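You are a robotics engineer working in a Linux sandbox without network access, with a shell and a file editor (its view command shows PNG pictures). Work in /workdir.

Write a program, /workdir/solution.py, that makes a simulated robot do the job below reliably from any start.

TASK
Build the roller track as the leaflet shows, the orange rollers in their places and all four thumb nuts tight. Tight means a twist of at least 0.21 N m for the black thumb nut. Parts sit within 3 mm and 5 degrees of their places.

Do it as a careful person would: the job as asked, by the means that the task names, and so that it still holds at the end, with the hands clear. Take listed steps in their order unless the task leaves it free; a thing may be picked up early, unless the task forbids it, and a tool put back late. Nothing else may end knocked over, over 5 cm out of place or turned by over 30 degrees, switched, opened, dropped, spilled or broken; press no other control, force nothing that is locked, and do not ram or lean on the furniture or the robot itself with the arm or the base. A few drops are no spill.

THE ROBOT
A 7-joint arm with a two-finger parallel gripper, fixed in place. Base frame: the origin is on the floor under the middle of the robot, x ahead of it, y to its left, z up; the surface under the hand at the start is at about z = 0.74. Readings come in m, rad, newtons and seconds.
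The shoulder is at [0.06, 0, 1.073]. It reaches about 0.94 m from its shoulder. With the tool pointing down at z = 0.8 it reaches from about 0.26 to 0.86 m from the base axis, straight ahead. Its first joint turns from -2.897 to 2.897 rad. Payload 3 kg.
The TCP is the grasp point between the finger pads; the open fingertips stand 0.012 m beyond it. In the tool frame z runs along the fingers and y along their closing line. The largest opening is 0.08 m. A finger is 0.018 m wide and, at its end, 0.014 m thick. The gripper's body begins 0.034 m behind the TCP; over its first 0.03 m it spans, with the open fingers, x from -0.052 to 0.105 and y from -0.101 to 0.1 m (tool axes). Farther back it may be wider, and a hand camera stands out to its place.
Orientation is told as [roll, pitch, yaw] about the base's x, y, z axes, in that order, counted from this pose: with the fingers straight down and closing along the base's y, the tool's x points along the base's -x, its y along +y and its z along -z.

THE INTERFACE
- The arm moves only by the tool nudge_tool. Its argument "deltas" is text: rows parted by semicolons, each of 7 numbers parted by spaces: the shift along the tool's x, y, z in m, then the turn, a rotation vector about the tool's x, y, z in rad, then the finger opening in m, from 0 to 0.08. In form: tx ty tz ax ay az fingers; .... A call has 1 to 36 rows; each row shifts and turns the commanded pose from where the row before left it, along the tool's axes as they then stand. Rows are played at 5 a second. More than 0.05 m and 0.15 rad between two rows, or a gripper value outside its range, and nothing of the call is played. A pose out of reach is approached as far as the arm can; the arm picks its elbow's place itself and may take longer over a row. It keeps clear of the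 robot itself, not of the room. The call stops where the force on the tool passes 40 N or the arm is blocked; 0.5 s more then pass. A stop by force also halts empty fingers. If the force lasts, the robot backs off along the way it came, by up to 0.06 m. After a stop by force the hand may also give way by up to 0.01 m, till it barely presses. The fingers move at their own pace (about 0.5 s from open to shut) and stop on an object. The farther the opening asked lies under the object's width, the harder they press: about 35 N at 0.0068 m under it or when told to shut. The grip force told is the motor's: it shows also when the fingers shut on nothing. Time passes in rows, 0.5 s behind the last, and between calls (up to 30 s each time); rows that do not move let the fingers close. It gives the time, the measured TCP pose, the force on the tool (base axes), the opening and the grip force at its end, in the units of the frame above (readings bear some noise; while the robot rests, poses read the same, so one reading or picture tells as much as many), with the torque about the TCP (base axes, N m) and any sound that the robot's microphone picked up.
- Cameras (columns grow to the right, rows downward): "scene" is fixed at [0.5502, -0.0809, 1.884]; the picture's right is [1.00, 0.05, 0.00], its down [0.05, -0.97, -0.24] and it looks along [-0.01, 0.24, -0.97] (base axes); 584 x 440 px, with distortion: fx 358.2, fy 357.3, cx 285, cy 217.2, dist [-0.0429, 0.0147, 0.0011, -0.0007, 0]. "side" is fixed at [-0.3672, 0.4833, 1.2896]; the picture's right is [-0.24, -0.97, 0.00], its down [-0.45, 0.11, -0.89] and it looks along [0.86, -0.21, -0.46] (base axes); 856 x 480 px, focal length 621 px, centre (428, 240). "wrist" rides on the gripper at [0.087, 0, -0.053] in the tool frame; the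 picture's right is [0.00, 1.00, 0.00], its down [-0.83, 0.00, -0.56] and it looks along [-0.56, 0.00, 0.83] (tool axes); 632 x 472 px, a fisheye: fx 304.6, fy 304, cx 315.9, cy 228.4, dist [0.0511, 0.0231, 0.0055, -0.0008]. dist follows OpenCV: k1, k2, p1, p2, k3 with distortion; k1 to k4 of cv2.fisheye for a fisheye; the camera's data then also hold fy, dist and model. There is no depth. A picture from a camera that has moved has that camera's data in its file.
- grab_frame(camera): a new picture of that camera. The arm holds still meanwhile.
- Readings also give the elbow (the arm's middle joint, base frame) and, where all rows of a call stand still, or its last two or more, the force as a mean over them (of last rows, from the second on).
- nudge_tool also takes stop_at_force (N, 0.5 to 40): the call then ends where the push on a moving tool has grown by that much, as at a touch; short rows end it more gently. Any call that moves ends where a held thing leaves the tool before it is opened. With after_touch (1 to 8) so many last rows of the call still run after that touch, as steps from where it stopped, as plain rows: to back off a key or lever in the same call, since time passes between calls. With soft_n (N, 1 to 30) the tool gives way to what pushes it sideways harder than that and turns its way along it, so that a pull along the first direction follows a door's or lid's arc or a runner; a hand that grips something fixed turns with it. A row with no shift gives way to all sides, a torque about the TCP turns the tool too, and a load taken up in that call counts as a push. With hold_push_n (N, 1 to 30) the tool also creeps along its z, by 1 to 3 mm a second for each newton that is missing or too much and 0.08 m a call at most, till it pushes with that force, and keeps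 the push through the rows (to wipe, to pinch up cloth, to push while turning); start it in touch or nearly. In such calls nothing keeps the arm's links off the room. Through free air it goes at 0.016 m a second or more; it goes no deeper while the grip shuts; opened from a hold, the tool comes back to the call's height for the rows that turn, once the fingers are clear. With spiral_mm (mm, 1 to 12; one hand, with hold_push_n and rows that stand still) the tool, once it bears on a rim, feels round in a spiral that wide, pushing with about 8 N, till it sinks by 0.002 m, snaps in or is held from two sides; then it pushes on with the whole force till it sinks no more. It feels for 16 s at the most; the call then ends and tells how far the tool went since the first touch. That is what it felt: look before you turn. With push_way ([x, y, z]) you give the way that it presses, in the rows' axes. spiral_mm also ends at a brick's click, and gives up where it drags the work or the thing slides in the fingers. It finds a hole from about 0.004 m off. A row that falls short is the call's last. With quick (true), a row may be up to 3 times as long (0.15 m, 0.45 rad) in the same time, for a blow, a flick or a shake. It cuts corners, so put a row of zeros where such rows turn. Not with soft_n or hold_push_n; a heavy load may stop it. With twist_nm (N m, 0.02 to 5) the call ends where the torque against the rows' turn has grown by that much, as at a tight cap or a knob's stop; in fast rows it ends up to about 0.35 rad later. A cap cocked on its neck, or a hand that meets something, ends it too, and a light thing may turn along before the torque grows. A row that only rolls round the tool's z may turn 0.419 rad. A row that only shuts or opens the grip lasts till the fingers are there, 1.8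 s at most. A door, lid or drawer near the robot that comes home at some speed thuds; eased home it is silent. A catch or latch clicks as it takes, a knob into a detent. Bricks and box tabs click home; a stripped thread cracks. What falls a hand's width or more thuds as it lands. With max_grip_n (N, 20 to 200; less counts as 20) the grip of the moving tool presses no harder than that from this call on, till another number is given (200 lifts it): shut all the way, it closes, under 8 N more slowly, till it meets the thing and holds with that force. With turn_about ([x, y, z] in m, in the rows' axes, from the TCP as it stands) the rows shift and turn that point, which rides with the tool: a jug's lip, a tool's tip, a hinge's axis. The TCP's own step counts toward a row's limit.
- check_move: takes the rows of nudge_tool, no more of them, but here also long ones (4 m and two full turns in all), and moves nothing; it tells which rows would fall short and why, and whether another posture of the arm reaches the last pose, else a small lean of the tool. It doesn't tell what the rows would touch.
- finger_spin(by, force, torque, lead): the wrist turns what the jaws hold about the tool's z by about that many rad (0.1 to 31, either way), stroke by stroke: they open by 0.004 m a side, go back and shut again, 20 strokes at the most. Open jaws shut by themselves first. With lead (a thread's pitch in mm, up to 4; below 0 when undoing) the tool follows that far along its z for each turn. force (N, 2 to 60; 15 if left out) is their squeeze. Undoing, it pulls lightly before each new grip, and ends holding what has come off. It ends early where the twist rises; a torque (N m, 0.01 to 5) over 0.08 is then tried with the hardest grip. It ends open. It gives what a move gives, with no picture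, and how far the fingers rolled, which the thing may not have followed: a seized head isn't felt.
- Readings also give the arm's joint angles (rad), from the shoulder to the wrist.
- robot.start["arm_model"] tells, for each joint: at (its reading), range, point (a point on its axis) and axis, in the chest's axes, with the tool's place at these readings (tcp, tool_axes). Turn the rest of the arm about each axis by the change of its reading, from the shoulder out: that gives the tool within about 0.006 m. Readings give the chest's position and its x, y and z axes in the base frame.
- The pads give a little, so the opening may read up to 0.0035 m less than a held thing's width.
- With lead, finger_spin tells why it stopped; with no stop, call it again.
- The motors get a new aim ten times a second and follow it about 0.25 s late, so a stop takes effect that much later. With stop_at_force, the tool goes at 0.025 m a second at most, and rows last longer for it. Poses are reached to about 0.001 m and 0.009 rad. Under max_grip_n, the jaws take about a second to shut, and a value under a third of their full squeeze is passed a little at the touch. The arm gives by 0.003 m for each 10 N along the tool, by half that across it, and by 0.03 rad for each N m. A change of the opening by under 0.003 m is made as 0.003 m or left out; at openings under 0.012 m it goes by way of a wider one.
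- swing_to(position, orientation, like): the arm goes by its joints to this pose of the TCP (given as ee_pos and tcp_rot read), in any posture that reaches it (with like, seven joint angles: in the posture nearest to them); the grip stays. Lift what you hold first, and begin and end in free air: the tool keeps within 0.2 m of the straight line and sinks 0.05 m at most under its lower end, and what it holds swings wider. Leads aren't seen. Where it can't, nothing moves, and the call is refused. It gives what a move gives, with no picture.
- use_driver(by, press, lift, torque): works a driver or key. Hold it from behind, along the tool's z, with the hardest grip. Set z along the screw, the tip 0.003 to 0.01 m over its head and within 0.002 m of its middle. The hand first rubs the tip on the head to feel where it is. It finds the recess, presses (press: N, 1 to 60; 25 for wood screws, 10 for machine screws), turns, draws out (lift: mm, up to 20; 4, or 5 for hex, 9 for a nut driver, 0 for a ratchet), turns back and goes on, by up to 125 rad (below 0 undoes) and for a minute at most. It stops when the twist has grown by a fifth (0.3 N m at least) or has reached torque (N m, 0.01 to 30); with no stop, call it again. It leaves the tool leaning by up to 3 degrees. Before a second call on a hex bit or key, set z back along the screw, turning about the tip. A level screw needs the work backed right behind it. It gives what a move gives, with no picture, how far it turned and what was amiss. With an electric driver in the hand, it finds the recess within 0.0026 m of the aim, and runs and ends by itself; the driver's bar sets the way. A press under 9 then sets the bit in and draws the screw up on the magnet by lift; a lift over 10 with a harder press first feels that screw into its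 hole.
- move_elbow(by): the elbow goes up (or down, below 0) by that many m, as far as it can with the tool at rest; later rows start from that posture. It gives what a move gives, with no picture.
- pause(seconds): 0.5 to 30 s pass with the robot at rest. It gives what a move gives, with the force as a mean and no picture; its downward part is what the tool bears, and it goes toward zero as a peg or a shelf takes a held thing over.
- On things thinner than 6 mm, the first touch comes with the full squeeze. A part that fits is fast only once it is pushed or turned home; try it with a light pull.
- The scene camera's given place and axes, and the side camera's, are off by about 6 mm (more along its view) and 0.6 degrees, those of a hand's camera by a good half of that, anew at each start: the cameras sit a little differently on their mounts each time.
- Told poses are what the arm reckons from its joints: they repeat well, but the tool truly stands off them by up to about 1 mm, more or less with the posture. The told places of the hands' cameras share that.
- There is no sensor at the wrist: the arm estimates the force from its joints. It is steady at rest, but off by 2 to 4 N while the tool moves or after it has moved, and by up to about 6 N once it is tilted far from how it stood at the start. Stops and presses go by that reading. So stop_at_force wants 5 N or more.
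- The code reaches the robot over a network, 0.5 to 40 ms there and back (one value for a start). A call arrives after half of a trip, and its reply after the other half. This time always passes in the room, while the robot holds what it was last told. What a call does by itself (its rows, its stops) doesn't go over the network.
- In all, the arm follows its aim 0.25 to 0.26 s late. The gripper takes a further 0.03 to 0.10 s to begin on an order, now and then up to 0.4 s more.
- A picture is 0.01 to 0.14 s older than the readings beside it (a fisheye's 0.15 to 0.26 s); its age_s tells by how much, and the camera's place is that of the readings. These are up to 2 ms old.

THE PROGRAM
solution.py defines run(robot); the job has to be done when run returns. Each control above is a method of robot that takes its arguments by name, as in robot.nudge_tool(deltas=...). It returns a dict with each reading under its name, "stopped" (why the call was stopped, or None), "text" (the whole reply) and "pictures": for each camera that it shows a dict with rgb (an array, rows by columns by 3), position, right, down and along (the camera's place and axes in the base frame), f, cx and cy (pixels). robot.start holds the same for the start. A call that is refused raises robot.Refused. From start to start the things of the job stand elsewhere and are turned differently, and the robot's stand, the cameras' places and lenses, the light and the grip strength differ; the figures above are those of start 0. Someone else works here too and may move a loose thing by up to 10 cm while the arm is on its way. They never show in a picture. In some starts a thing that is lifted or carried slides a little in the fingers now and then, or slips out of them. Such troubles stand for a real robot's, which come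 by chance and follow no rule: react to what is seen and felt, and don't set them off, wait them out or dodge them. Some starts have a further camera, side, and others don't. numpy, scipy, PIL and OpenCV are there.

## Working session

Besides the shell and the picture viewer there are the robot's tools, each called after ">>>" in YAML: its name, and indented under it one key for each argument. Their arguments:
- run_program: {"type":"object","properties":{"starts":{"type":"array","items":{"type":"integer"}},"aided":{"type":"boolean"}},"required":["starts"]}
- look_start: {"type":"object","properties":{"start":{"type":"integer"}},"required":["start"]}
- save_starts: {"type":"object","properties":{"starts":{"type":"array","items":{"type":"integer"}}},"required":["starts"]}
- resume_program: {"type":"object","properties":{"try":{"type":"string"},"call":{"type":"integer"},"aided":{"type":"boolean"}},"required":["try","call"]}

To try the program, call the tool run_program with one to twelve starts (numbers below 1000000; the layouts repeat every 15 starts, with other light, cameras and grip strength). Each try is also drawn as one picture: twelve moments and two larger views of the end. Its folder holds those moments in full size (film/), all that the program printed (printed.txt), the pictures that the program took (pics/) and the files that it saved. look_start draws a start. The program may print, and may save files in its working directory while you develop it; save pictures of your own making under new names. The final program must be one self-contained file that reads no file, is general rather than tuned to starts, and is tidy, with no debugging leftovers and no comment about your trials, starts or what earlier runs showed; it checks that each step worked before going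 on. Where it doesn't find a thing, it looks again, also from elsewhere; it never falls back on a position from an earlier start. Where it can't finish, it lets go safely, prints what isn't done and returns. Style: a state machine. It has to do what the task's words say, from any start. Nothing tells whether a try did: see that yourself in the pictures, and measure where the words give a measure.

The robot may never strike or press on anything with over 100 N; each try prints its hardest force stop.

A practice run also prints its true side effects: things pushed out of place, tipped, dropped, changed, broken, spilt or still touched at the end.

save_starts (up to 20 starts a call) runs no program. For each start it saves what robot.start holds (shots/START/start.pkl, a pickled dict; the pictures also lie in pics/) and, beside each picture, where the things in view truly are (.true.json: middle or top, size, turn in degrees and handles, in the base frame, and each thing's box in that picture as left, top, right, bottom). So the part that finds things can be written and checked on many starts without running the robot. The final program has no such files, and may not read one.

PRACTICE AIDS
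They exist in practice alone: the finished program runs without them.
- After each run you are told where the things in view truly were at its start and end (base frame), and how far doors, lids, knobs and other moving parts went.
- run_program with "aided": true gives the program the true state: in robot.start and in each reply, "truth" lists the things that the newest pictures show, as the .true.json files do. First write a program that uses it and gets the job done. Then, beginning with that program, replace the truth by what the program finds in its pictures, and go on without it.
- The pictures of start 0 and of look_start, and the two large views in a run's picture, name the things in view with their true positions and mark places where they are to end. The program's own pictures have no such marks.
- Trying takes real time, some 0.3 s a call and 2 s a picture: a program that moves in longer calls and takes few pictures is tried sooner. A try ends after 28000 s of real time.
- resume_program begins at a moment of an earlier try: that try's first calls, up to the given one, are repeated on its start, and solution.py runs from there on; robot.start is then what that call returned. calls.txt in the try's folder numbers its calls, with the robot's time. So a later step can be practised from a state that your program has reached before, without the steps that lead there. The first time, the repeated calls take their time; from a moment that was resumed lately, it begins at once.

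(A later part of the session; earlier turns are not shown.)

```bash
cd /workdir && cat src/d_arm.py src/h_plan.py
```

```text
# ------------------------------------------------------------------ moving the arm

ROW_SHIFT, ROW_TURN, ROWS_PER_CALL = 0.045, 0.14, 36
SHIFT_GRAIN, TURN_GRAIN = 0.0006, 0.005
WIDE = 0.08


def facing(tool):
    """The hand's yaw, counted on through the range of its last joint."""
    return bearing(tool) + wrist_turn(tool)


def between(start, goal, share):
    """A pose on the straight way between two, turning the way that the wrist can."""
    first, last = facing(start), facing(goal)
    a, b = turn(-Z * first) @ start[:3, :3], turn(-Z * last) @ goal[:3, :3]
    axes = turn(Z * (first + share * (last - first))) @ a @ turn(share * turn_of(a.T @ b))
    return pose(start[:3, 3] + share * (goal[:3, 3] - start[:3, 3]), axes)


def apart(a, b):
    """How far two poses differ, a tenth of a metre out from their origins."""
    return np.linalg.norm(a[:3, 3] - b[:3, 3]) + 0.1 * np.linalg.norm(a[:3, :3] - b[:3, :3]) / np.sqrt(2)


def steps_to(start, goal, shift=ROW_SHIFT, angle=ROW_TURN):
    """Evenly spaced poses after start, up to goal."""
    marks = [between(start, goal, share) for share in np.linspace(0, 1, 9)]
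    turning = 8 * max(np.linalg.norm(turn_of(a[:3, :3].T @ b[:3, :3])) for a, b in zip(marks, marks[1:]))
    count = int(max(np.linalg.norm(goal[:3, 3] - start[:3, 3]) / shift, turning / angle) - 1e-6) + 1
    return [between(start, goal, (k + 1) / count) for k in range(count)]


class Arm:
    """The robot's readings, and the pose and opening that it was last told to take."""

    def __init__(self, robot):
        self.robot = robot
        self.read(robot.start)
        self.aim = self.tool
        self.opening = WIDE
        self.mount = np.eye(4)

    def read(self, reply):
        self.tool = pose(reply["ee_pos"], Rotation.from_euler("xyz", reply["tcp_rot"]).as_matrix() @ FINGERS_DOWN)
        self.force = np.array(reply["force"], float)
        self.torque = np.array(reply["wrist_torque"], float)
        self.width = reply["width"]
        self.stopped = reply.get("stopped")
        self.text = reply.get("text", "")

    def play(self, poses, **options):
        """Goes through the poses, one a row. Tells whether nothing stopped it."""
        for first in range(0, len(poses), ROWS_PER_CALL):
            path = [self.aim, *poses[first:first + ROWS_PER_CALL]]
            steps = [inverse(a) @ b for a, b in zip(path, path[1:])]
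            steps = [np.r_[step[:3, 3], turn_of(step[:3, :3])] for step in steps]
            rows = [" ".join(f"{value:.6f}" for value in (*step, self.opening)) for step in steps]
            self.read(self.robot.nudge_tool(deltas="; ".join(rows), **options))
            self.aim = path[-1]
            if self.stopped:
                passed = [changed(a, share * step) for a, step in zip(path, steps) for share in np.linspace(0, 1, 21)]
                self.aim = min(passed, key=lambda a: apart(a, self.tool))
                if apart(self.aim, self.tool) > 0.004 or "now the measured one" in self.text:
                    self.aim = self.tool
                return False
            if "out of reach" in self.text:
                self.aim = self.tool
                return False
        return True

    def move(self, *goals, opening=None, shift=ROW_SHIFT, angle=ROW_TURN, rest=0, **options):
        """Goes straight from goal to goal, then stands still for rest rows."""
        if opening is not None:
            self.opening = opening
        poses = [self.aim]
        for goal in goals:
            poses += steps_to(poses[-1], goal, shift, angle)
        return self.play(poses[1:] + [poses[-1]] * rest, **options)

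    def settle(self, *goals, **options):
        """Moves through free air and comes to rest at the last goal, as exactly as the arm can."""
        for _ in range(3):
            if not self.move(*goals, rest=3, **options):
                return False
            shift = np.clip(self.aim[:3, 3] - self.tool[:3, 3], -SHIFT_GRAIN, SHIFT_GRAIN)
            twist = np.clip(turn_of(self.aim[:3, :3] @ self.tool[:3, :3].T), -TURN_GRAIN, TURN_GRAIN)
            self.aim = pose(self.tool[:3, 3] + shift, turn(twist) @ self.tool[:3, :3])
            goals = goals[-1:]
            if apart(self.aim, goals[0]) < 0.0003:
                break
        return True

    def feel_in(self):
        """Presses the held thing down lightly, and feels round for the way in."""
        self.move(rest=2, hold_push_n=8, spiral_mm=3, push_way=[float(value) for value in -self.aim[2, :3]])
        self.aim = self.tool

    def look(self):
        picture = self.robot.grab_frame(camera="wrist")["pictures"]["wrist"]
        return View(picture, self.mount, self.width)


# ------------------------------------------------------------------ choosing how to take and to put each part

# Margins round the fingers, from tight to roomy, each with what it costs to have no more than that.
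MARGINS = ((-0.003, 14.0), (0.0, 6.0), (0.002, 2.0), (0.005, 0.0))
WRIST_RANGE = (-1.85, 3.45)
LEAST_REACH = 0.006
TRAVEL_FLOOR = TABLE + 0.125


@cache
def hand_skin(opening, margin):
    """Points on the hand, in the tool's axes, with a margin round it."""
    fingers = [Box.spanning((-0.009 - margin, 0.009 + margin), (0, 0.014), (-0.034, FINGERTIP)).skin(0.003)]
    fingers[0][:, 1] += opening / 2 + margin + np.interp(fingers[0][:, 2], (-0.023, -0.006), (0.012, 0))
    fingers.append(fingers[0] * [1, -1, 1])
    body = [box.grown(margin + 0.003).skin(0.008 if box.half[2] < 0.03 else 0.03) for box in HAND_BODY + HAND_FITTINGS]
    return np.concatenate(fingers + body).astype(np.float32)


class Relief:
    """The height of whatever stands on the table, millimetre by millimetre, round a place."""
    SIZE = 600

    def __init__(self, middle, points):
        self.corner = (middle[:2] - self.SIZE / 2000).astype(np.float32)
        self.heights = np.full((self.SIZE, self.SIZE), TABLE, np.float32)
        cells = np.rint((points[:, :2] - self.corner) * 1000).astype(int)
        inside = ((cells > 0) & (cells < self.SIZE - 1)).all(1)
        np.maximum.at(self.heights, tuple(cells[inside].T), points[inside, 2].astype(np.float32))
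        self.heights = cv2.morphologyEx(self.heights, cv2.MORPH_CLOSE, np.ones((3, 3)))

    def overlap(self, tools, skin):
        """How far each of the tool's poses would have to rise for these points of the hand to be clear."""
        depths = []
        for tool in tools.astype(np.float32):
            x, y, z = tool[:3, :3] @ skin.T + tool[:3, 3:]
            cells = [np.clip((values - start) * 1000 + 0.5, 0, self.SIZE - 1).astype(int) for values, start in zip((x, y), self.corner)]
            depths.append((self.heights[tuple(cells)] - z).max())
        return np.maximum(np.array(depths) + 0.0015, 0)


def awkwardness(tools):
    """A cost for each pose of the tool, infinite where the arm can't take it."""
    slant = np.arccos(np.clip(-tools[..., 2, 2], -1, 1))
    reach, twist = reach_left(tools), wrist_turn(tools)
    cramp = 0.27 - np.linalg.norm(wrist_of(tools)[..., :2], axis=-1)
    possible = (reach > LEAST_REACH) & (cramp < 0.06) & (twist > WRIST_RANGE[0]) & (twist < WRIST_RANGE[1]) & (slant < 72 * DEG)
    cost = (slant / (20 * DEG)) ** 2 + (np.maximum(0.025 - reach, 0) / 0.008) ** 2 + (np.maximum(cramp, 0) / 0.025) ** 2
    return np.where(possible, cost + (tools[..., 2, 1] / 0.1) ** 2 + 0.1 * (twist - 0.4) ** 2, np.inf)


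def rate(tools, relief, opening, give):
    """The cost of each pose of the tool among the things round it, and how far it is best raised, by give at most."""
    base = awkwardness(tools)
    costs, rises, needed = np.full(len(tools), np.inf), np.zeros(len(tools)), np.where(np.isfinite(base), 0, np.inf)
    for margin, penalty in MARGINS:
        open_ = needed <= give
        needed[open_] = np.maximum(needed[open_], relief.overlap(tools[open_], hand_skin(opening, margin)))
        total = np.where(needed <= give, base + penalty + 4 * needed / give, np.inf)
        costs, rises = np.minimum(total, costs), np.where(total < costs, needed, rises)
    return costs, rises


@cache
def holds_of(kind):
    """The poses of the tool in a part's own axes in which it can be held, and a cost for each."""
    grip, holds, costs = kind.grip, [], []
    for tilt, offset in product(grip.tilts, grip.offsets):
        axes = hand_axes(0, tilt * DEG)
        hold = pose([-offset, 0, grip.level] - grip.back * axes[:, 2], axes)
        if min(box.at(hold).distance(kind.shape.skin).min() for box in HAND_BODY + HAND_FITTINGS) > 0.005:
            _, down, along = apply(inverse(hold @ CAMERA_IN_HAND), [-grip.mark, 0, kind.shape.half[2]])
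            holds.append(hold)
            costs.append((offset / 0.04) ** 2 + 8 * (np.arctan2(-down, along) > 37 * DEG))
    return np.array(holds), np.array(costs)


@dataclass
class Plan:
    """One part's way into its seat."""
    part: Part
    seat: Part           # in the frame's axes
    twin: np.ndarray     # the turn of the part that the hold is counted from
    goal: np.ndarray     # the twin of the seat that it is put into, in the frame's axes
    hold: np.ndarray     # the tool's pose in the part's axes
    short: float         # how far over its seat it is let go

    @property
    def kind(self):
        return self.part.kind

    @property
    def lying(self):
        return self.part.pose @ self.twin

    @property
    def grasp(self):
        return self.lying @ self.hold


@dataclass
class Stroke:
    """How the hand turns a nut: its tilt, and its yaws at the start and at the end."""
    nut: Part            # where it is once tight
    tilt: float
    first: float
    last: float

    def tool(self, yaw, left):
        """The tool's pose while the nut has this angle left to go."""
        axes = hand_axes(yaw, self.tilt)
        return pose(self.nut.pose[:3, 3] + Z * (0.005 + max(left, 0) * THREAD_PITCH / (2 * np.pi)) - 0.003 * axes[:, 2], axes)

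    def path(self, last, step, left):
        return [self.tool(yaw, left) for yaw in np.linspace(self.first, last, int((self.first - last) / step) + 2)[1:]]


class Bench:
    """What is known of the things on the table."""

    def __init__(self, frame):
        self.frame = frame
        self.steps = leaflet_steps()
        self.filled = []
        self.loose = []
        self.boards = []
        self.leaflet = None
        self.wood = np.zeros((0, 3))
        self.shunned = []    # poses of the tool that have failed

    def free_seats(self):
        """The seats that the step at hand has yet to fill."""
        left = ([seat for seat in step if seat not in self.filled] for step in self.steps)
        return next((seats for seats in left if seats), [])

    def missing(self, kind):
        """How many parts of a kind are neither in their seats nor known to lie about."""
        seats = [seat for step in self.steps for seat in step]
        return sum(sign * (part.kind is kind) for sign, parts in ((1, seats), (-1, self.filled + self.loose)) for part in parts)

    def add(self, part):
        """Takes note of a part, which may lie in a free seat."""
        for seat in self.free_seats():
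            if seat.kind is part.kind and part.distance(seat.at(self.frame)) < part.kind.tolerance:
                return self.filled.append(seat)
        return self.loose.append(part)

    def carries(self, part):
        """Whether the part lies on the frame."""
        return (abs(apply(inverse(self.frame), part.pose[:3, 3]) - 0.04 * Z) < (FRAME_END, BAR_OUTER, 0.055)).all()

    def fitted(self):
        """The parts that are in their seats."""
        return [Part(seat.kind, self.frame @ raised(seat.pose, -THREAD_LENGTH * (seat.kind is NUT))) for seat in self.filled]

    def frame_boxes(self):
        return [box.at(self.frame) for box in BARS + STUD_BOXES + CROSS_BARS]

    def solids(self, besides=None):
        """The boxes that may hide a part from the camera."""
        parts = [part for part in self.fitted() + self.loose if not (besides and part.covers(besides))]
        return [bar.at(self.frame) for bar in BARS] + [part.solid for part in parts]

    def fixed_points(self):
        points = [box.skin(SKIN_STEP) for box in self.frame_boxes()] + [part.skin for part in self.fitted() + self.boards]
        points += [apply(board.pose, PEGS) for board in self.boards]
        if self.leaflet:
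            skin = self.leaflet.skin(0.002)
            points.append(skin[apply(inverse(self.leaflet.pose), skin)[:, 1] < -0.1])
        return np.concatenate(points)

    def relief(self, fixed, thing):
        """The relief round a part or a seat, without the part itself. Small parts beside the tray or the rack keep off their rims."""
        place = thing.pose[:3, 3]
        beside = thing.kind.small and np.linalg.norm(self.wood[:, :2] - place[:2], axis=1).min(initial=1) > 0.006
        wood = self.wood + Z * (0.033 if beside else 0.006)
        points = [fixed, wood, *[part.skin for part in self.loose if not part.covers(thing)]]
        if thing.kind in (KEEPER, RAIL) and not self.carries(thing):
            points.append(apply(thing.pose, STRIPS - Z * thing.kind.shape.half[2]))
        return Relief(place, np.concatenate(points))

    def best_twins(self, fixed, thing, holds):
        """For each hold of a part or in a seat: the least cost, the twin that has it, and how far the tool is raised."""
        grip = thing.kind.grip
        give, leans = (grip.drop, grip.leans) if thing.is_seat else (grip.give, (0,))
        twins = combined(turns(X, leans), thing.kind.shape.twins)
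        tools = thing.pose @ combined(twins, holds)
        costs, rises = rate(tools, self.relief(fixed, thing), grip.opening, give)
        costs += np.repeat(np.abs(leans), len(costs) // len(leans))
        for failed in self.shunned:
            costs += 15 * (np.linalg.norm(tools - failed, axis=(1, 2)) < 0.3) * (np.linalg.norm((tools - failed)[:, :, 3], axis=1) < 0.015)
        costs, rises = costs.reshape(len(twins), -1), rises.reshape(len(twins), -1)
        return costs.min(0), twins[costs.argmin(0)], rises[costs.argmin(0), np.arange(len(holds))]

    def best_plan(self, parts, seats):
        """Shares the parts out among the seats, and gives the easiest of these moves, or None. Parts on the frame go first."""
        fixed = self.fixed_points()
        takes = [self.best_twins(fixed, part, holds_of(part.kind)[0]) for part in parts]
        puts = [self.best_twins(fixed, seat.at(self.frame), holds_of(seat.kind)[0]) for seat in seats]
        costs, picks = np.full((len(parts), len(seats)), 1000.0), {}
        for (i, part), (k, seat) in product(enumerate(parts), enumerate(seats)):
            if part.kind is seat.kind and not any(other.covers(seat.at(self.frame)) for other in parts if other is not part):
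                totals = takes[i][0] + puts[k][0] + holds_of(part.kind)[1]
                costs[i, k], picks[i, k] = min(totals.min(), 1000), totals.argmin()
        pairs = [pair for pair in zip(*linear_sum_assignment(costs)) if costs[pair] < 1000]
        if not pairs:
            return None
        i, k = min(pairs, key=lambda pair: (not self.carries(parts[pair[0]]), costs[pair]))
        part, seat, (_, twins, rises), (_, goals, shorts), h = parts[i], seats[k], takes[i], puts[k], picks[i, k]
        lying, rise = part.pose @ twins[h], rises[h] if seat.is_seat else max(rises[h], shorts[h])
        hold = shifted(holds_of(part.kind)[0][h], rise * lying[2, :3])
        return Plan(part, seat, twins[h], seat.pose @ goals[h], hold, max(shorts[h] - rise, 0))

    def choose(self):
        """The next move. A keeper that the end stop would put out of the hand's reach is first laid on the rollers."""
        seats = self.free_seats()
        if seats[0].kind is END_STOP:
            later = np.concatenate([self.fixed_points(), seats[0].at(self.frame).skin])
            shut_in = [part for part in self.loose if part.kind is KEEPER and not self.carries(part)
                       and (self.best_twins(later, part, holds_of(KEEPER)[0])[0] + holds_of(KEEPER)[1]).min() > 6]
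            shelves = [Part(KEEPER, shelf) for shelf in SHELVES
                       if all(gap((self.frame @ shelf)[:3, 3], part.pose[:3, 3]) > 0.045 for part in self.loose)]
            plan = shut_in and self.best_plan(shut_in, shelves)
            if plan:
                return plan
        return self.best_plan([part for part in self.loose if any(seat.kind is part.kind for seat in seats)], seats)

    def stroke(self, seat):
        """The longest stroke that a nut has room for, or None."""
        nut = Part(NUT, self.frame @ raised(seat.pose, -THREAD_LENGTH))
        relief, strokes = self.relief(self.fixed_points(), nut), []
        yaws = bearing(pose(nut.pose[:3, 3])) + np.arange(*WRIST_RANGE, 0.1)
        for tilt in np.array([0, -10, 10, -18, 18, -25, 25]) * DEG:
            tools = np.array([Stroke(nut, tilt, yaw, yaw).tool(yaw, 0) for yaw in yaws])
            free = np.isfinite(awkwardness(tools)) & (relief.overlap(tools, hand_skin(NUT.grip.opening, 0.002)) < 0.001)
            for low, end in np.flatnonzero(np.diff(np.r_[0, free, 0])).reshape(-1, 2):
                spare = max(end - 1 - low - 32, 0) // 2
                strokes.append(Stroke(nut, tilt, yaws[end - 1 - spare], yaws[low + spare]))
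        best = max(strokes, key=lambda stroke: (stroke.first - stroke.last) * (1 - abs(stroke.tilt)), default=None)
        return best if best and best.first - best.last > 0.4 else None

    def route(self, start, goal, skin):
        """Waypoints that carry these points of the tool over everything on the table and past the leaflet."""
        def nearer(tool, by):
            return shifted(tool, -by * heading(bearing(tool)))

        ends = aloft(start, skin), aloft(goal, skin)
        for pull in (0, 0.04, 0.08, 0.12, 0.16):
            spare = [np.clip(np.linalg.norm(wrist_of(end)[:2]) - 0.4, 0, pull) for end in ends]
            way = [nearer(end, by) for end, by in zip(ends, spare)]
            between_ = steps_to(*way)[:-1]
            room = min([self.leaflet.distance(apply(tool, skin)).min() for tool in between_ if self.leaflet], default=1)
            if room > 0.02 and all(reach_left(tool) > 0.003 for tool in between_):
                break
        return [ends[0], *way, ends[1], goal]


def aloft(tool, skin):
    """The tool's pose, raised till these points of it are over everything that lies on the table."""
    return raised(tool, max(TRAVEL_FLOOR - apply(tool, skin)[:, 2].min(), 0))


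def way_out(tool):
    """The steepest way up that keeps the open fingers off the thing between them."""
    return unit(Z - tool[2, 1] * tool[:3, 1])
```

```bash
cd /workdir && cat src/j_builder.py
```

```text
# ------------------------------------------------------------------ the state machine

class State(Enum):
    FIND_FRAME = auto()
    SURVEY = auto()
    CHOOSE = auto()
    INSPECT = auto()
    GRASP = auto()
    CARRY = auto()
    ALIGN = auto()
    INSERT = auto()
    RELEASE = auto()
    CHECK = auto()
    REACH_NUT = auto()
    TURN_NUT = auto()
    CHECK_NUT = auto()
    PUT_BACK = auto()
    FINISH = auto()


MOST_SURVEYS, MOST_MOVES = 12, 70
TOUCH = 7.0          # N
TIGHT = 0.3          # N m
STALLS = 3
THREAD_TURN = 2 * np.pi * THREAD_LENGTH / THREAD_PITCH
NUDGES = 0.0012 * np.array([0 * X, Y, -Y, -X, X, X + Y, -X - Y, X - Y, Y - X])   # of a part's aim, try by try


class Builder:
    """Each state is a method that does its step, checks it, and returns the next state."""

    def __init__(self, robot):
        self.robot = robot
        self.arm = Arm(robot)
        self.bench = Bench(np.eye(4))
        self.table = None     # the colour of the table top
        self.plan = None
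        self.held = None      # the part between the fingers, in the tool's axes
        self.target = None    # the pose that this part is to take
        self.nudge = None     # how far it is aimed off that, in its own axes
        self.nuts = []        # the seats of the nuts that have been turned; the last is the one at hand
        self.tight = []       # those of them that are tight
        self.stroke = None
        self.turn_left = 0.0  # the angle that the nut at hand should have yet to go
        self.surveys = self.moves = self.tries = self.stalls = 0

    def run(self):
        state = State.FIND_FRAME
        try:
            while state is not State.FINISH:
                state = getattr(self, state.name.lower())()
        except self.robot.Refused as refusal:
            print("The robot refused a call:", refusal)
        self.finish()

    # ---- helpers

    def skin(self):
        """Points on the hand and on what it holds, in the tool's axes."""
        return np.concatenate([hand_skin(self.arm.width // 0.01 * 0.01 + 0.01, 0.0), *([self.held.skin[::11]] if self.held else [])])

    def travel(self, goal, **options):
        if apart(self.arm.aim, goal) < 0.02:
            return self.arm.settle(goal, **options)
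        return self.arm.settle(*self.bench.route(self.arm.aim, goal, self.skin()), **options)

    def holding(self):
        return abs(self.arm.width - self.held.kind.grip.width) < 0.004

    def withdraw(self):
        """Opens the fingers and draws them off the part."""
        arm, self.held = self.arm, None
        arm.move(opening=self.plan.kind.grip.opening, rest=1)
        arm.move(shifted(arm.aim, 0.02 * way_out(arm.aim)), shift=0.01)
        arm.settle(shifted(arm.aim, 0.045 * way_out(arm.aim)))

    def step_aside(self):
        """Moves up and a little way sideways."""
        aim = self.arm.aim
        return self.travel(aloft(max((shifted(aim, side * 0.06 * aim[:3, 1]) for side in (-1, 1)), key=reach_left), self.skin()))

    def find_seated(self, seat):
        """The part that lies in or near a seat, or None. Two pictures from a little way apart tell its height."""
        first = self.arm.look()
        self.step_aside()
        return fit_seated([view.behind(self.bench.solids(seat)) for view in (first, self.arm.look())], seat)

    def shun(self, tool):
        self.bench.shunned.append(tool)

    def lost(self):
        self.held = None
        self.arm.move(opening=self.plan.kind.grip.opening, rest=1)
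        return State.SURVEY

    # ---- states

    def find_frame(self):
        pictures = self.robot.start["pictures"]
        found = find_frame([View(pictures["wrist"], opening=self.arm.width)]) if self.table is None else None
        for angle in (0, 40, -40, 80, -80, 20, -20):
            if found is None:
                yaw = angle * DEG
                self.travel(viewpoint(SHOULDER + 0.3 * heading(yaw) + 0.07 * Z, yaw), opening=WIDE)
                found = find_frame([self.arm.look()])
        if found is None:
            return State.FINISH
        self.bench.frame = level_frame(found.pose)
        return State.SURVEY

    def survey(self):
        arm, bench = self.arm, self.bench
        if self.surveys == MOST_SURVEYS:
            return State.FINISH
        views = []
        for spot in survey_poses(bench.frame, arm.tool, self.surveys):
            self.travel(spot)
            if arm.opening != WIDE:
                arm.move(opening=WIDE, rest=2)
            views.append(arm.look())
        self.surveys += 1
        if self.table is None:
            mount, frame, share = calibrate(views, bench.frame)
            if share < 0.5:
                return State.FIND_FRAME
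            arm.mount, views = mount, [view.moved(view.told @ mount) for view in views]
            self.table = table_colour(views, frame)
        else:
            frame = fit_frame(views, bench.frame, bench.filled)
            if frame is None:
                return State.FIND_FRAME
        bench.frame = level_frame(frame)
        take_stock(bench, Survey(views, frame[:3, 3], self.table))
        return State.CHOOSE

    def choose(self):
        bench, self.tries, self.nudge = self.bench, 0, NUDGES[0]
        for seat in bench.filled:
            if seat.kind is NUT and seat not in self.nuts:
                self.nuts.append(seat)
                self.turn_left = THREAD_TURN
                return State.REACH_NUT
        self.moves += 1
        if not bench.free_seats() or self.moves > MOST_MOVES:
            return State.FINISH
        self.plan = bench.choose()
        return State.INSPECT if self.plan else State.SURVEY

    def inspect(self):
        """Measures the part from right over it or, where the hand's shadow hides it, from beside."""
        plan, others = self.plan, self.bench.solids(self.plan.part)
        above = shifted(plan.grasp, (0.075 if plan.kind.small else 0.06) * way_out(plan.grasp))
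        if not self.travel(above, opening=plan.kind.grip.opening):
            self.shun(plan.grasp)
            return State.CHOOSE
        part = fit_lying([self.arm.look().behind(others)], plan.part)
        if part is None and self.step_aside():
            part = fit_lying([self.arm.look().behind(others)], plan.part)
            self.travel(above)
        if part is None:
            return State.SURVEY
        moved = part.distance(plan.part)
        plan.part.pose = part.pose
        return State.GRASP if moved < 0.006 else State.CHOOSE

    def grasp(self):
        arm, plan = self.arm, self.plan
        near = shifted(plan.grasp, 0.03 * way_out(plan.grasp))
        if arm.settle(near):
            arm.move(plan.grasp, stop_at_force=TOUCH + 1)
        if np.linalg.norm(arm.tool[:3, 3] - plan.grasp[:3, 3]) < 0.003:
            arm.move(opening=0.0, rest=1)
            self.held = Part(plan.kind, inverse(plan.hold))
            self.held.pose[[0, 2], 3] = (inverse(arm.tool) @ plan.lying)[[0, 2], 3]
            if self.holding():
                self.held = fit_held(arm.look(), self.held, False) or self.held
                self.bench.loose.remove(plan.part)
                return State.CARRY
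        self.shun(plan.grasp)
        self.withdraw()
        return State.CHOOSE

    def carry(self):
        """Lifts the part, and brings it high over its seat."""
        arm, plan = self.arm, self.plan
        self.target = self.bench.frame @ plan.goal
        arm.move(raised(arm.aim, 0.02), shift=0.01)
        aside = plan.kind.grip.aside * self.target[:3, 1] * np.sign(self.target[:3, 1] @ (SHOULDER - self.target[:3, 3]))
        arrived = self.holding() and self.travel(aloft(shifted(self.target @ plan.hold, aside), self.skin()))
        if not self.holding():
            return self.lost()
        return State.ALIGN if arrived else State.PUT_BACK

    def measure(self, with_frame):
        """Measures the held part, and the frame in the same picture. Tells whether they were found."""
        bench, view = self.bench, self.arm.look()
        held, frame = fit_held(view, self.held, True), bench.frame
        self.held = held or self.held
        if with_frame:
            frame = fit_frame([view.behind([part.solid for part in [self.held.at(view.tool), *bench.loose]])], frame, bench.filled)
        if frame is not None:
            bench.frame, self.target = frame, frame @ self.plan.goal
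        return held is not None and frame is not None

    def over_target(self, height):
        """The tool's pose that has the held part this high over its target."""
        return raised(self.target, height) @ pose(self.nudge) @ inverse(self.held.pose)

    def align(self):
        """Brings the part right over its seat, first from on high, then from close by."""
        grip = self.plan.kind.grip
        seen = self.measure(True) or (self.holding() and self.step_aside() and self.measure(True))
        if seen and self.holding() and self.travel(self.over_target(grip.entry + 0.006)):
            self.measure(not grip.aside)
            if self.holding() and self.travel(self.over_target(grip.entry + 0.006)):
                return State.INSERT
        return State.PUT_BACK if self.holding() else self.lost()

    def insert(self):
        """Lowers the part into its seat. If it comes down on a rim, it is lifted for another try."""
        arm, plan, grip = self.arm, self.plan, self.plan.kind.grip
        rest = plan.short + 0.0005
        entered = self.over_target(max(grip.entry - 0.010, rest))
        arm.move(entered, shift=0.002, stop_at_force=2 * TOUCH)
        arm.move(rest=2)
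        if plan.kind.small and arm.tool[2, 3] > entered[2, 3] + 0.0025:
            arm.feel_in()
        self.measure(False)
        if not self.holding():
            return self.lost()
        heights = self.held.at(arm.tool).ends[:, 2] - self.target[2, 3]
        if heights.max() < grip.entry - 0.004:
            if abs(heights.mean() - rest) > 0.001 and grip.entry > 0.015:
                arm.move(raised(arm.aim, rest - heights.mean()), shift=0.004, stop_at_force=TOUCH)
            return State.RELEASE
        self.tries += 1
        if self.tries == len(NUDGES):
            arm.settle(raised(arm.aim, 0.02), shift=0.01)
            return State.PUT_BACK
        if plan.kind.shape is ROLLER_SHAPE and np.ptp(heights) > 0.003:
            # The axle's higher end has come down beyond its notch.
            self.nudge = self.nudge + 0.0009 * X * np.sign(heights[0] - heights[1])
        else:
            self.nudge = NUDGES[self.tries]
        return State.CARRY

    def release(self):
        self.withdraw()
        return State.CHECK

    def check(self):
        seat = self.plan.seat.at(self.bench.frame)
        part = self.find_seated(seat)
        if part is None:
            self.bench.loose.append(Part(seat.kind, seat.pose))
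            return State.SURVEY
        self.bench.add(part)
        return State.CHOOSE

    def reach_nut(self):
        """Sets the open fingers round the nut at hand."""
        self.stroke, self.stalls = self.bench.stroke(self.nuts[-1]), 0
        if self.stroke is None:
            return State.CHOOSE
        tool = self.stroke.tool(self.stroke.first, self.turn_left)
        if self.travel(shifted(tool, 0.035 * way_out(tool)), opening=NUT.grip.opening) and self.arm.move(tool, stop_at_force=TOUCH + 1):
            return State.TURN_NUT
        self.withdraw()
        return State.CHECK_NUT

    def turn_nut(self):
        """One stroke. The twist reading is rough, so a stop has to be borne out by two more, in short and slow strokes."""
        arm, stroke = self.arm, self.stroke
        arm.move(opening=0.0, rest=1)
        last, step = (max(stroke.first - 0.7, stroke.last), 0.04) if self.stalls else (stroke.last, 0.14)
        through = arm.play(stroke.path(last, step, self.turn_left), twist_nm=TIGHT)
        self.stalls = 0 if through else self.stalls + 1
        self.turn_left -= stroke.first - facing(arm.aim)
        arm.move(opening=NUT.grip.opening, rest=1)
        if self.stalls < STALLS and self.turn_left > -0.4 * THREAD_TURN:
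            if arm.settle(stroke.tool(stroke.first, self.turn_left), angle=0.4, quick=True):
                return State.TURN_NUT
        self.withdraw()
        return State.CHECK_NUT

    def check_nut(self):
        """A nut is tight if it has withstood the twist and is seen to be down on the rail."""
        nut = self.find_seated(self.stroke.nut)
        if nut:
            height = nut.pose[2, 3] - self.stroke.nut.pose[2, 3]
            if height < 0.0015 and self.stalls == STALLS:
                self.tight.append(self.nuts[-1])
                return State.CHOOSE
            self.turn_left = THREAD_TURN * np.clip(height / THREAD_LENGTH, 0, 1)
        self.tries += 1
        return State.REACH_NUT if self.tries < 4 else State.CHOOSE

    def put_back(self):
        """Lays the part down where it was taken from."""
        tool = self.plan.lying @ inverse(self.held.pose)
        self.shun(self.target @ self.plan.hold)
        if self.travel(raised(tool, 0.04)):
            self.arm.move(tool, shift=0.004, stop_at_force=TOUCH)
        self.withdraw()
        return State.SURVEY

    def finish(self):
        if self.held:
            self.put_back()
        self.arm.settle(raised(aloft(self.arm.aim, self.skin()), 0.08))
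        undone = [f"{seat.kind.name} not in place" for step in self.bench.steps for seat in step if seat not in self.bench.filled]
        undone += [f"{seat.kind.name} not tight" for seat in self.bench.filled if seat.kind is NUT and seat not in self.tight]
        print("Not done: " + ", ".join(undone) if undone else "The roller track is built, and its four thumb nuts are tight.")


def run(robot):
    Builder(robot).run()
```

```bash
cd /workdir && cat src/a_geometry.py && cat devrun.py && cat lg.sh mk.sh
```

```text
import copy
from dataclasses import dataclass
from enum import Enum, auto
from functools import cache, cached_property, partial
from itertools import product

import cv2
import numpy as np
from scipy.ndimage import maximum_filter
from scipy.optimize import linear_sum_assignment
from scipy.spatial.transform import Rotation

# ------------------------------------------------------------------ geometry

X, Y, Z = np.eye(3)
DEG = np.pi / 180
FINGERS_DOWN = np.diag([-1.0, 1.0, -1.0])


def turn(vector):
    return Rotation.from_rotvec(vector).as_matrix()


def turn_of(matrix):
    return Rotation.from_matrix(matrix).as_rotvec()


def turn_between(a, b):
    """The shortest turn that takes one direction to another."""
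    axis = np.cross(a, b)
    return turn(unit(axis) * np.arctan2(np.linalg.norm(axis), a @ b))


def pose(place=(0, 0, 0), axes=np.eye(3)):
    result = np.eye(4)
    result[:3, :3], result[:3, 3] = axes, place
    return result


def flat_pose(place, yaw):
    return pose(place, turn(Z * yaw))


def inverse(a):
    return pose(-a[:3, :3].T @ a[:3, 3], a[:3, :3].T)


def apply(a, points):
    return np.asarray(points) @ a[:3, :3].T + a[:3, 3]


def shifted(a, step):
    return pose(a[:3, 3] + step, a[:3, :3])


def raised(a, by):
    return shifted(a, Z * by)


def changed(a, step):
    """The pose after a shift and a turn along and about its own axes."""
    return a @ pose(step[:3], turn(step[3:6]))


def yaw_of(a):
    return np.arctan2(a[1, 0], a[0, 0])


def wrap(angle):
    return (angle + np.pi) % (2 * np.pi) - np.pi


def heading(yaw):
    return np.array([np.cos(yaw), np.sin(yaw), 0.0])


def unit(vectors):
    return vectors / np.maximum(np.linalg.norm(vectors, axis=-1, keepdims=True), 1e-12)


def gap(a, b):
    """The level distance between two points."""
    return float(np.hypot(a[0] - b[0], a[1] - b[1]))


def hand_axes(yaw, tilt=0.0, lean=0.0):
    """Tool axes: the camera faces along yaw, tilt raises its side, lean swings the fingers to the left."""
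    return turn(Z * yaw) @ turn(X * lean) @ turn(Y * tilt) @ FINGERS_DOWN


@dataclass
class Box:
    pose: np.ndarray
    half: np.ndarray

    @staticmethod
    def spanning(xs, ys, zs):
        ends = np.array([xs, ys, zs], float)
        return Box(pose(ends.mean(1)), abs(ends[:, 1] - ends[:, 0]) / 2)

    def at(self, carrier):
        return Box(carrier @ self.pose, self.half)

    def grown(self, margin):
        return Box(self.pose, self.half + margin)

    def pieces(self, most):
        """The corners of each piece, when the box is cut into pieces no longer than most."""
        cuts = np.stack(np.meshgrid(*[np.linspace(-h, h, int(2 * h / most) + 2) for h in self.half]), -1)
        corners = np.lib.stride_tricks.sliding_window_view(apply(self.pose, cuts), (2, 2, 2), (0, 1, 2))
        return corners.reshape(-1, 3, 8).transpose(0, 2, 1)

    def distance(self, points):
        """Signed distances of the points from the surface."""
        over = abs(apply(inverse(self.pose), points)) - self.half
        return np.linalg.norm(np.maximum(over, 0), axis=-1) + np.minimum(over.max(-1), 0)

    def blocks(self, eye, points, beyond=1.0):
        """Which sight lines from the eye to the points, prolonged by that factor, meet the box."""
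        into = inverse(self.pose)
        start = apply(into, eye)
        way = apply(into, points) - start
        way = np.where(abs(way) < 1e-12, 1e-12, way)
        a, b = (-self.half - start) / way, (self.half - start) / way
        enter, leave = np.minimum(a, b).max(-1), np.maximum(a, b).min(-1)
        return (enter < leave) & (enter < beyond) & (leave > 0)

    def skin(self, step):
        """Points all over the surface."""
        ticks = [np.linspace(-h, h, int(2 * h / step) + 2) for h in self.half]
        faces = [np.stack(np.meshgrid(*[tick[[0, -1]] if k == flat else tick for k, tick in enumerate(ticks)]), -1)
                 for flat in range(3)]
        return apply(self.pose, np.concatenate([face.reshape(-1, 3) for face in faces]))


def cylinder_skin(axis, radius, half, step):
    """Points all over a cylinder about an axis through the origin."""
    angle = np.arange(0, 2 * np.pi, step / radius)[:, None]
    spokes = np.cos(angle) * Y + np.sin(angle) * np.cross(axis, Y)
    rings = [(radius, along) for along in np.linspace(-half, half, int(2 * half / step) + 2)]
    rings += [(size, along) for size in np.arange(0, radius, step) for along in (-half, half)]
    return np.concatenate([size * spokes + along * axis for size, along in rings])


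def hidden(boxes, eye, points, beyond=1.0):
    result = np.zeros(np.shape(points)[:-1], bool)
    for box in boxes:
        result |= box.blocks(eye, points, beyond)
    return result


# ------------------------------------------------------------------ the robot's build

SHOULDER = np.array([0.06, 0.0, 1.073])
FINGERTIP = 0.012
CAMERA_IN_HAND = pose([0.0866, 0.0, -0.0532], np.array([[0, -0.827, -0.5622], [1, 0, 0], [0, -0.5622, 0.827]]))
HAND_BODY = [Box.spanning((-0.023, 0.023), (-0.102, 0.102), (-0.050, -0.034)),
             Box.spanning((-0.029, 0.029), (-0.104, 0.104), (-0.100, -0.050))]
PALM = Box.spanning((-0.023, 0.020), (-0.104, 0.104), (-0.100, -0.035))
HAND_FITTINGS = [Box.spanning((-0.053, -0.025), (-0.018, 0.018), (-0.085, -0.041)),
                 Box.spanning((0.073, 0.114), (-0.015, 0.015), (-0.087, -0.046)),
                 Box.spanning((0.025, 0.080), (-0.008, 0.008), (-0.100, -0.068)),
                 Box.spanning((-0.050, 0.050), (-0.050, 0.050), (-0.220, -0.100))]


def finger_boxes(opening):
    boxes = []
    for side in (-1, 1):
        for thick, ys, zs in ((0.009, (0.0, 0.0145), (-0.006, FINGERTIP)), (0.010, (0.006, 0.021), (-0.015, -0.004)),
                              (0.011, (0.012, 0.027), (-0.034, -0.013))):
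            boxes.append(Box.spanning((-thick, thick), side * (opening / 2 + np.array(ys)), zs))
    return boxes


def wrist_of(tools):
    """Where the wrist is, from the shoulder, at one pose of the tool or at many."""
    return tools[..., :3, 3] - 0.207 * tools[..., :3, 2] - SHOULDER


def reach_left(tools):
    """How much farther the arm could stretch."""
    wrist = wrist_of(tools)
    along = (wrist * tools[..., :3, 2]).sum(-1)
    return 0.7194 - np.hypot(np.sqrt((wrist ** 2).sum(-1) - along ** 2) - 0.088, along)


def bearing(tools):
    """The direction from the shoulder to the wrist."""
    wrist = wrist_of(tools)
    return np.arctan2(wrist[..., 1], wrist[..., 0])


def wrist_turn(tools):
    """How far the hand is turned from facing away from the shoulder, counted the way its last joint can go."""
    return wrap(np.arctan2(-tools[..., 0, 1], tools[..., 1, 1]) - bearing(tools) - 0.785) + 0.785

# ---- development wrapper
import builtins as _b, pickle as _pk, time as _tm, traceback as _tb
np.set_printoptions(suppress=True, linewidth=200, precision=4)
_log = open('log.txt', 'w')
def print(*a, **k):
    _b.print(*a, **k, file=_log); _log.flush()
_D = dict(pics=0, calls=0, t=0, notes=[], snaps=[])
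def note(*a):
    print('!!', *a); _D['notes'].append(' '.join(map(str, a)))
class Logged:
    def __init__(s, robot):
        s._r = robot; s.start = robot.start; s.Refused = robot.Refused; s.truth = robot.start.get('truth')
    def __getattr__(s, name):
        f = getattr(s._r, name)
        def g(**k):
            _D['calls'] += 1; n = _D['calls']
            o = f(**k)
            if o.get('truth'): s.truth = o['truth']
            kk = ' '.join(f'{a}={b}' for a, b in k.items() if a != 'deltas')
            if name == 'grab_frame': _D['pics'] += 1; print(f'   #{n} grab {_D["pics"]}')
            elif 'ee_pos' in o:
                _D['t'] = o['time_s']
                print(f'   #{n}', name.replace('nudge_tool', ''), len(k.get('deltas', '').split(';')), kk, 't', o['time_s'], o['ee_pos'], o['tcp_rot'], 'F', o['force'], 'T', o['wrist_torque'], 'w', o['width'], o['grasp_force'], 'STOP' if o['stopped'] else '')
                extra = [l for l in o['text'].split('\n') if l and not l.startswith(('time_s', 'ee_pos', 'tcp_rot', 'force:', 'wrist_torque', 'width', 'grasp_force', 'joint', 'elbow', 'chest', 'truth', 'mean force'))]
                if any(w in o['text'] for w in ('crack', 'thud', 'sound', 'click')): _D['notes'].append('SOUND@%d' % _D['pics'])
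                if 'spiral_mm' in k: _D['notes'].append('spiral@%d' % _D['pics'])
                if extra: print('      |', ' | '.join(extra)[:400])
            else: print(f'   #{n} {name}', o['text'][:500])
            return o
        return g
def _diff(a, b):
    d = inverse(a) @ b
    return '[%s mm; %s deg]' % (' '.join('%.1f' % v for v in d[:3, 3] * 1e3), ' '.join('%.1f' % v for v in turn_of(d[:3, :3]) / DEG))
def _spy(name):
    f = globals()[name]
    def g(views, thing, *a, **k):
        _D['fits'] = []
        out = f(views, thing, *a, **k); fits = _D['fits']; fit = max(fits, key=Fit.quality)
        ref = getattr(thing, 'pose', thing); vs = views if isinstance(views, list) else [views]
        res = fit.pose if out is None else getattr(out, 'pose', out)
        if name == 'fit_held': ref = vs[0].tool @ ref; res = res if out is None else vs[0].tool @ res
        print('  ', name, f'@{_D["pics"]}', 'OK' if out is not None else 'FAIL', 'q', *['%.2f' % x.quality() for x in fits], 'n', *[f'{(fit.groups == k).sum()}:{fit.share(k):.1f}' for k in np.unique(fit.groups)], _diff(ref, res), *([_diff(ref, fits[-1].pose)] if name == 'fit_held' and len(fits) > 1 else []))
        _D['snaps'].append(dict(fn=name, pic=_D['pics'], call=_D['calls'], kind=getattr(getattr(thing, 'kind', None), 'name', 'frame'), guess=ref, fit=res, q=fit.quality(), ok=out is not None,
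                                views=[dict(told=v.told, pose=v.pose, covers=[(b.pose, b.half) for b in v.covers], blockers=[(b.pose, b.half) for b in v.blockers]) for v in vs]))
        if out is None: _D['notes'].append(f'{name}-fail@{_D["pics"]}')
        return out
    globals()[name] = g
def _keep(name):
    f = globals()[name]
    def g(*a, **k):
        _D['depth'] = _D.get('depth', 0) + 1; out = f(*a, **k); _D['depth'] -= 1
        if not _D['depth']: _D.setdefault('fits', []).append(out)
        return out
    globals()[name] = g
for _n in ('fit_pose', 'refit'): _keep(_n)
for _n in ('fit_frame', 'fit_lying', 'fit_held', 'fit_seated'): _spy(_n)
_USUAL = dict(find_frame='SURVEY', survey='CHOOSE', choose='INSPECT FINISH REACH_NUT', inspect='GRASP', grasp='CARRY', carry='ALIGN', align='INSERT', insert='RELEASE', release='CHECK', check='CHOOSE', reach_nut='TURN_NUT', turn_nut='TURN_NUT CHECK_NUT', check_nut='CHOOSE')
def _bench(b):
    seats = [s for st in b.steps for s in st]
    return dict(frame=b.frame, filled=[seats.index(s) for s in b.filled], loose=[(p.kind.name, p.pose) for p in b.loose], boards=[p.pose for p in b.boards],
                leaflet=b.leaflet and (b.leaflet.pose, b.leaflet.half), wood=b.wood.astype(np.float32), shunned=list(b.shunned))
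def _state(name):
    f = getattr(Builder, name)
    def g(s):
        t0 = _tm.process_time(); print('==', name.upper(), s.plan.kind.name if s.plan and name not in ('choose', 'survey') else '')
        if _D.get('until') and _D['until'](s): raise KeyboardInterrupt
        out = f(s); b = s.bench
        if out is not None and out.name not in _USUAL.get(name, ''): note(f'{name}>{out.name}', s.plan.kind.name if s.plan else '', f'@{_D["pics"]}')
        if name == 'reach_nut' and s.stroke: print('   stroke tilt %.0f first %.2f last %.2f' % (s.stroke.tilt / DEG, s.stroke.first, s.stroke.last))
        if name == 'turn_nut': print('   left %.1f stalls %d' % (s.turn_left, s.stalls))
        if name == 'check_nut': _D['notes'].append('nut %.0f' % s.turn_left)
        if name == 'check' and s.plan.seat.is_seat and s.plan.seat not in b.filled: note('unseated', s.plan.kind.name, f'@{_D["pics"]}')
        if name == 'survey':
            print('   mount', _diff(np.eye(4), s.arm.mount), 'frame', b.frame[:3, 3], yaw_of(b.frame) / DEG, 'cpu %.0f' % (_tm.process_time() - t0))
            for p in b.loose: print('     ', p.kind.name, p.pose[:3, 3], 'yaw %.0f slant %.0f' % (yaw_of(p.pose) / DEG, np.arccos(min(1, p.pose[2, 2])) / DEG))
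        if name in ('survey', 'choose'): _D['snaps'].append(dict(fn=name, pic=_D['pics'], call=_D['calls'], bench=_bench(b), mount=s.arm.mount, table=s.table))
        if name == 'choose' and out.name == 'INSPECT':
            p = s.plan; print('   plan', p.kind.name, 'from', p.lying[:3, 3], 'to', p.goal[:3, 3], 'offset %.0f tilt %.0f short %.0f' % (-p.hold[0, 3] * 1e3, np.arctan2(-p.hold[0, 2], -p.hold[2, 2]) / DEG, p.short * 1e3))
        return out
    setattr(Builder, name, g)
for _s in State: _state(_s.name.lower())
def run(robot):
    b = Builder(Logged(robot))
    try: b.run()
    except KeyboardInterrupt: note('until')
    except Exception: print(_tb.format_exc()); note('CRASH', _tb.format_exc()[-300:])
    _pk.dump(_D['snaps'], open('snaps.pkl', 'wb'))
    _b.print(f"filled {len(b.bench.filled)} tight {len(b.tight)} t {_D['t']} pics {_D['pics']} cpu {_tm.process_time():.0f};", '; '.join(_D['notes'])[:700])
#!/bin/bash
# lg.sh run : fits and states only
grep -v '^   #\|^      ' runs/$1/log.txt | cut -c1-${2:-200}
#!/bin/bash
# development build: program + dev wrapper (+ extras)
cat src/[a-y]_*.py devrun.py "$@" > solution.py
```

```bash
cd /workdir && ls runs/019_start17 && grep -n "inspect>CHOOSE" runs/019_start17/log.txt | head -2; n=$(grep -n "inspect>CHOOSE" runs/019_start17/log.txt | head -1 | cut -d: -f1); sed -n "$((n-25)),$((n+20))p" runs/019_start17/log.txt | cut -c1-700
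```

```text
calls.txt
film
film.png
log.txt
pics
printed.txt
snaps.pkl
solution.py
661:!! inspect>CHOOSE rail @118
667:!! inspect>CHOOSE rail @118
   #356  8  t 529.6 [0.479, -0.2738, 0.8611] [-0.007, 1.215, 0.618] F [-1.9, -0.2, 0.1] T [0.26, -0.16, 0.11] w 0.0169 24.7 
   #357 grab 115
   fit_held @115 OK q 0.67 n 19:1.0 16:0.3 [-0.0 0.0 0.0 mm; -0.0 0.4 -0.0 deg]
   fit_frame @115 OK q 0.69 n 1:0.2 40:0.5 281:0.9 [0.0 0.2 0.0 mm; 0.0 0.0 -0.1 deg]
   #358  4  t 531.1 [0.4789, -0.2738, 0.8611] [-0.007, 1.215, 0.618] F [-1.9, -0.2, 0.1] T [0.25, -0.17, 0.12] w 0.0169 24.9 
== INSERT spacer
   #359  8 stop_at_force=14.0 t 533.2 [0.479, -0.2738, 0.8454] [-0.007, 1.206, 0.618] F [-1.9, 1.6, 1.5] T [0.11, -0.52, 0.22] w 0.0169 24.7 
   #360  2  t 534.1 [0.479, -0.2737, 0.8455] [-0.007, 1.206, 0.618] F [-1.9, 1.6, 1.5] T [0.11, -0.52, 0.22] w 0.0169 25.1 
   #361 grab 116
   fit_held @116 OK q 0.67 n 19:0.9 16:0.4 [-0.0 -0.0 0.1 mm; -0.0 0.4 -0.0 deg]
   #362  10 stop_at_force=7.0 t 536.7 [0.4792, -0.2739, 0.8075] [-0.009, 1.206, 0.618] F [-1.2, 0.8, 2.7] T [0.37, -0.32, 0.25] w 0.0169 25.3 
== RELEASE spacer
   #363  1  t 537.6 [0.4796, -0.2737, 0.8076] [-0.009, 1.206, 0.616] F [-1.4, 1.1, 2.5] T [0.33, -0.4, 0.26] w 0.0299 0.0 
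   #364  2  t 538.6 [0.4791, -0.2741, 0.8279] [-0.008, 1.206, 0.618] F [-2.5, 0.4, 0.5] T [-0.18, -0.42, 0.17] w 0.0299 0.1 
   #365  4  t 539.9 [0.4794, -0.2741, 0.873] [-0.008, 1.206, 0.618] F [-0.2, -0.3, 1.7] T [0.08, -0.36, -0.04] w 0.0299 0.1 
== CHECK spacer
   #366 grab 117
   #367  9  t 542.2 [0.4441, -0.2254, 0.904] [-0.007, 1.206, 0.618] F [-1.6, -1.3, 0.9] T [0.18, -0.3, -0.01] w 0.0299 0.1 
   #368 grab 118
   fit_seated @118 OK q 0.73 n 24:0.9 16:0.5 [0.1 -0.5 -0.2 mm; 0.4 0.1 -0.0 deg]
== CHOOSE 
   plan rail from [ 0.1385 -0.5946  0.76  ] to [-0.009  0.103  0.034] offset 45 tilt -10 short 0
== INSPECT rail
   #369  23  t 546.7 [0.2272, -0.4427, 0.887] [0.002, 0.314, -0.279] F [-0.5, 1.2, 1.1] T [-0.21, 0.01, -0.13] w 0.0339 0.0 
      | out of reach, approached as far as the arm can: row 12 (row 12: joint 1 at its end (1 is at the shoulder); short by 0.011 m and 0.052 rad)
!! inspect>CHOOSE rail @118
== CHOOSE 
   plan rail from [ 0.1385 -0.5946  0.76  ] to [-0.009  0.103  0.034] offset 30 tilt -10 short 3
== INSPECT rail
   #370  14  t 548.2 [0.2269, -0.4424, 0.887] [-0.003, 0.309, -0.283] F [-0.8, 0.9, 0.9] T [-0.11, -0.1, -0.2] w 0.0339 0.1 
      | out of reach, approached as far as the arm can: row 3 (row 3: joint 1 at its end (1 is at the shoulder); short by 0.028 m and 0.122 rad)
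!! inspect>CHOOSE rail @118
== CHOOSE 
   plan rail from [ 0.1385 -0.5946  0.76  ] to [-0.009 -0.103  0.034] offset 30 tilt 8 short 0
== INSPECT rail
   #371  12  t 549.6 [0.2269, -0.4425, 0.887] [-0.003, 0.309, -0.283] F [-0.8, 0.8, 1.0] T [-0.09, -0.12, -0.21] w 0.0339 0.0 
      | out of reach, approached as far as the arm can: row 3 (row 3: joint 1 at its end (1 is at the shoulder); short by 0.043 m and 0.14 rad)
!! inspect>CHOOSE rail @118
== CHOOSE 
   plan rail from [ 0.1385 -0.5946  0.76  ] to [-0.009 -0.103  0.034] offset 45 tilt 8 short 0
== INSPECT rail
   #372  12  t 551.0 [0.2269, -0.4425, 0.887] [-0.003, 0.309, -0.283] F [-0.8, 0.8, 1.0] T [-0.11, -0.12, -0.19] w 0.0339 0.1 
      | out of reach, approached as far as the arm can: row 3 (row 3: joint 1 at its end (1 is at the shoulder); short by 0.043 m and 0.14 rad)
!! inspect>CHOOSE rail @118
== CHOOSE 
   plan rail from [-0.0175 -0.6866  0.746 ] to [-0.009 -0.103  0.034] offset 30 tilt -0 short 0
```

```bash
cd /workdir && grep -h "out of reach" runs/01[6-9]_*/log.txt | sed 's/row [0-9]*//g; s/short by.*//' | sort | uniq -c; for r in runs/01[6-9]_*; do c=$(grep -c "out of reach" $r/log.txt); [ $c != 0 ] && echo $r $c; done; grep -B4 -A3 "out of reach" runs/019_start24/log.txt | cut -c1-260; head -5 runs/019_start17/calls.txt | cut -c1-300; cat ex/u1.py
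```

```text
     23       | out of reach, approached as far as the arm can:  (: joint 1 at its end (1 is at the shoulder); 
      1       | out of reach, approached as far as the arm can:  (: joint 6 at its end (1 is at the shoulder); 
      4       | out of reach, approached as far as the arm can:  (: the arm is stretched; 
runs/016_start0 1
runs/016_start4 1
runs/016_start6 1
runs/016_start8 1
runs/018_start12 1
runs/019_start17 21
runs/019_start24 2
   fit_held @133 OK q 0.78 n 34:0.6 16:1.0 [-0.8 0.3 -0.1 mm; 0.0 -0.5 0.0 deg]
== CARRY thumb nut
   #485  2  t 752.3 [0.4867, 0.1589, 0.7831] [0.002, 0.002, 1.049] F [-1.4, 1.9, -1.7] T [0.02, -0.27, -0.26] w 0.0292 23.2 
   #486  17  t 755.3 [0.5861, 0.4262, 0.8799] [0.0, -0.004, 1.157] F [-3.1, -2.0, 0.6] T [0.23, -0.41, 0.06] w 0.0288 23.4 
      | out of reach, approached as far as the arm can: row 11 (row 11: joint 1 at its end (1 is at the shoulder); short by 0.008 m and 0.0 rad)
!! carry>PUT_BACK thumb nut @133
== PUT_BACK thumb nut
   #487  15  t 758.9 [0.4869, 0.1591, 0.804] [-0.002, 0.012, 1.049] F [0.1, 0.4, 1.0] T [0.07, 0.06, 0.12] w 0.0288 23.3 
--
   fit_held @154 OK q 0.73 n 33:0.5 16:1.0 [-0.5 0.3 -0.1 mm; 0.0 -0.3 0.0 deg]
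== CARRY thumb nut
   #617  2  t 1036.8 [0.4854, 0.1576, 0.7833] [-0.003, -0.002, 1.047] F [-2.1, 0.1, -1.1] T [-0.05, -0.29, -0.37] w 0.0292 23.0 
   #618  17  t 1039.8 [0.5854, 0.427, 0.8806] [0.002, -0.002, 0.93] F [-2.5, -0.9, 1.0] T [0.12, -0.33, -0.02] w 0.0292 22.8 
      | out of reach, approached as far as the arm can: row 11 (row 11: joint 1 at its end (1 is at the shoulder); short by 0.007 m and 0.0 rad)
!! carry>PUT_BACK thumb nut @154
== PUT_BACK thumb nut
   #619  15  t 1043.3 [0.4862, 0.1572, 0.8038] [-0.004, 0.003, 1.051] F [-0.8, 1.7, 2.0] T [-0.1, -0.22, -0.13] w 0.0281 23.4 
1 7.1 s nudge_tool
2 7.1 s grab_frame
3 10.1 s nudge_tool
4 10.1 s grab_frame
5 13.1 s nudge_tool
_D['until'] = lambda s: s.surveys > 5 or s.moves > 36
```

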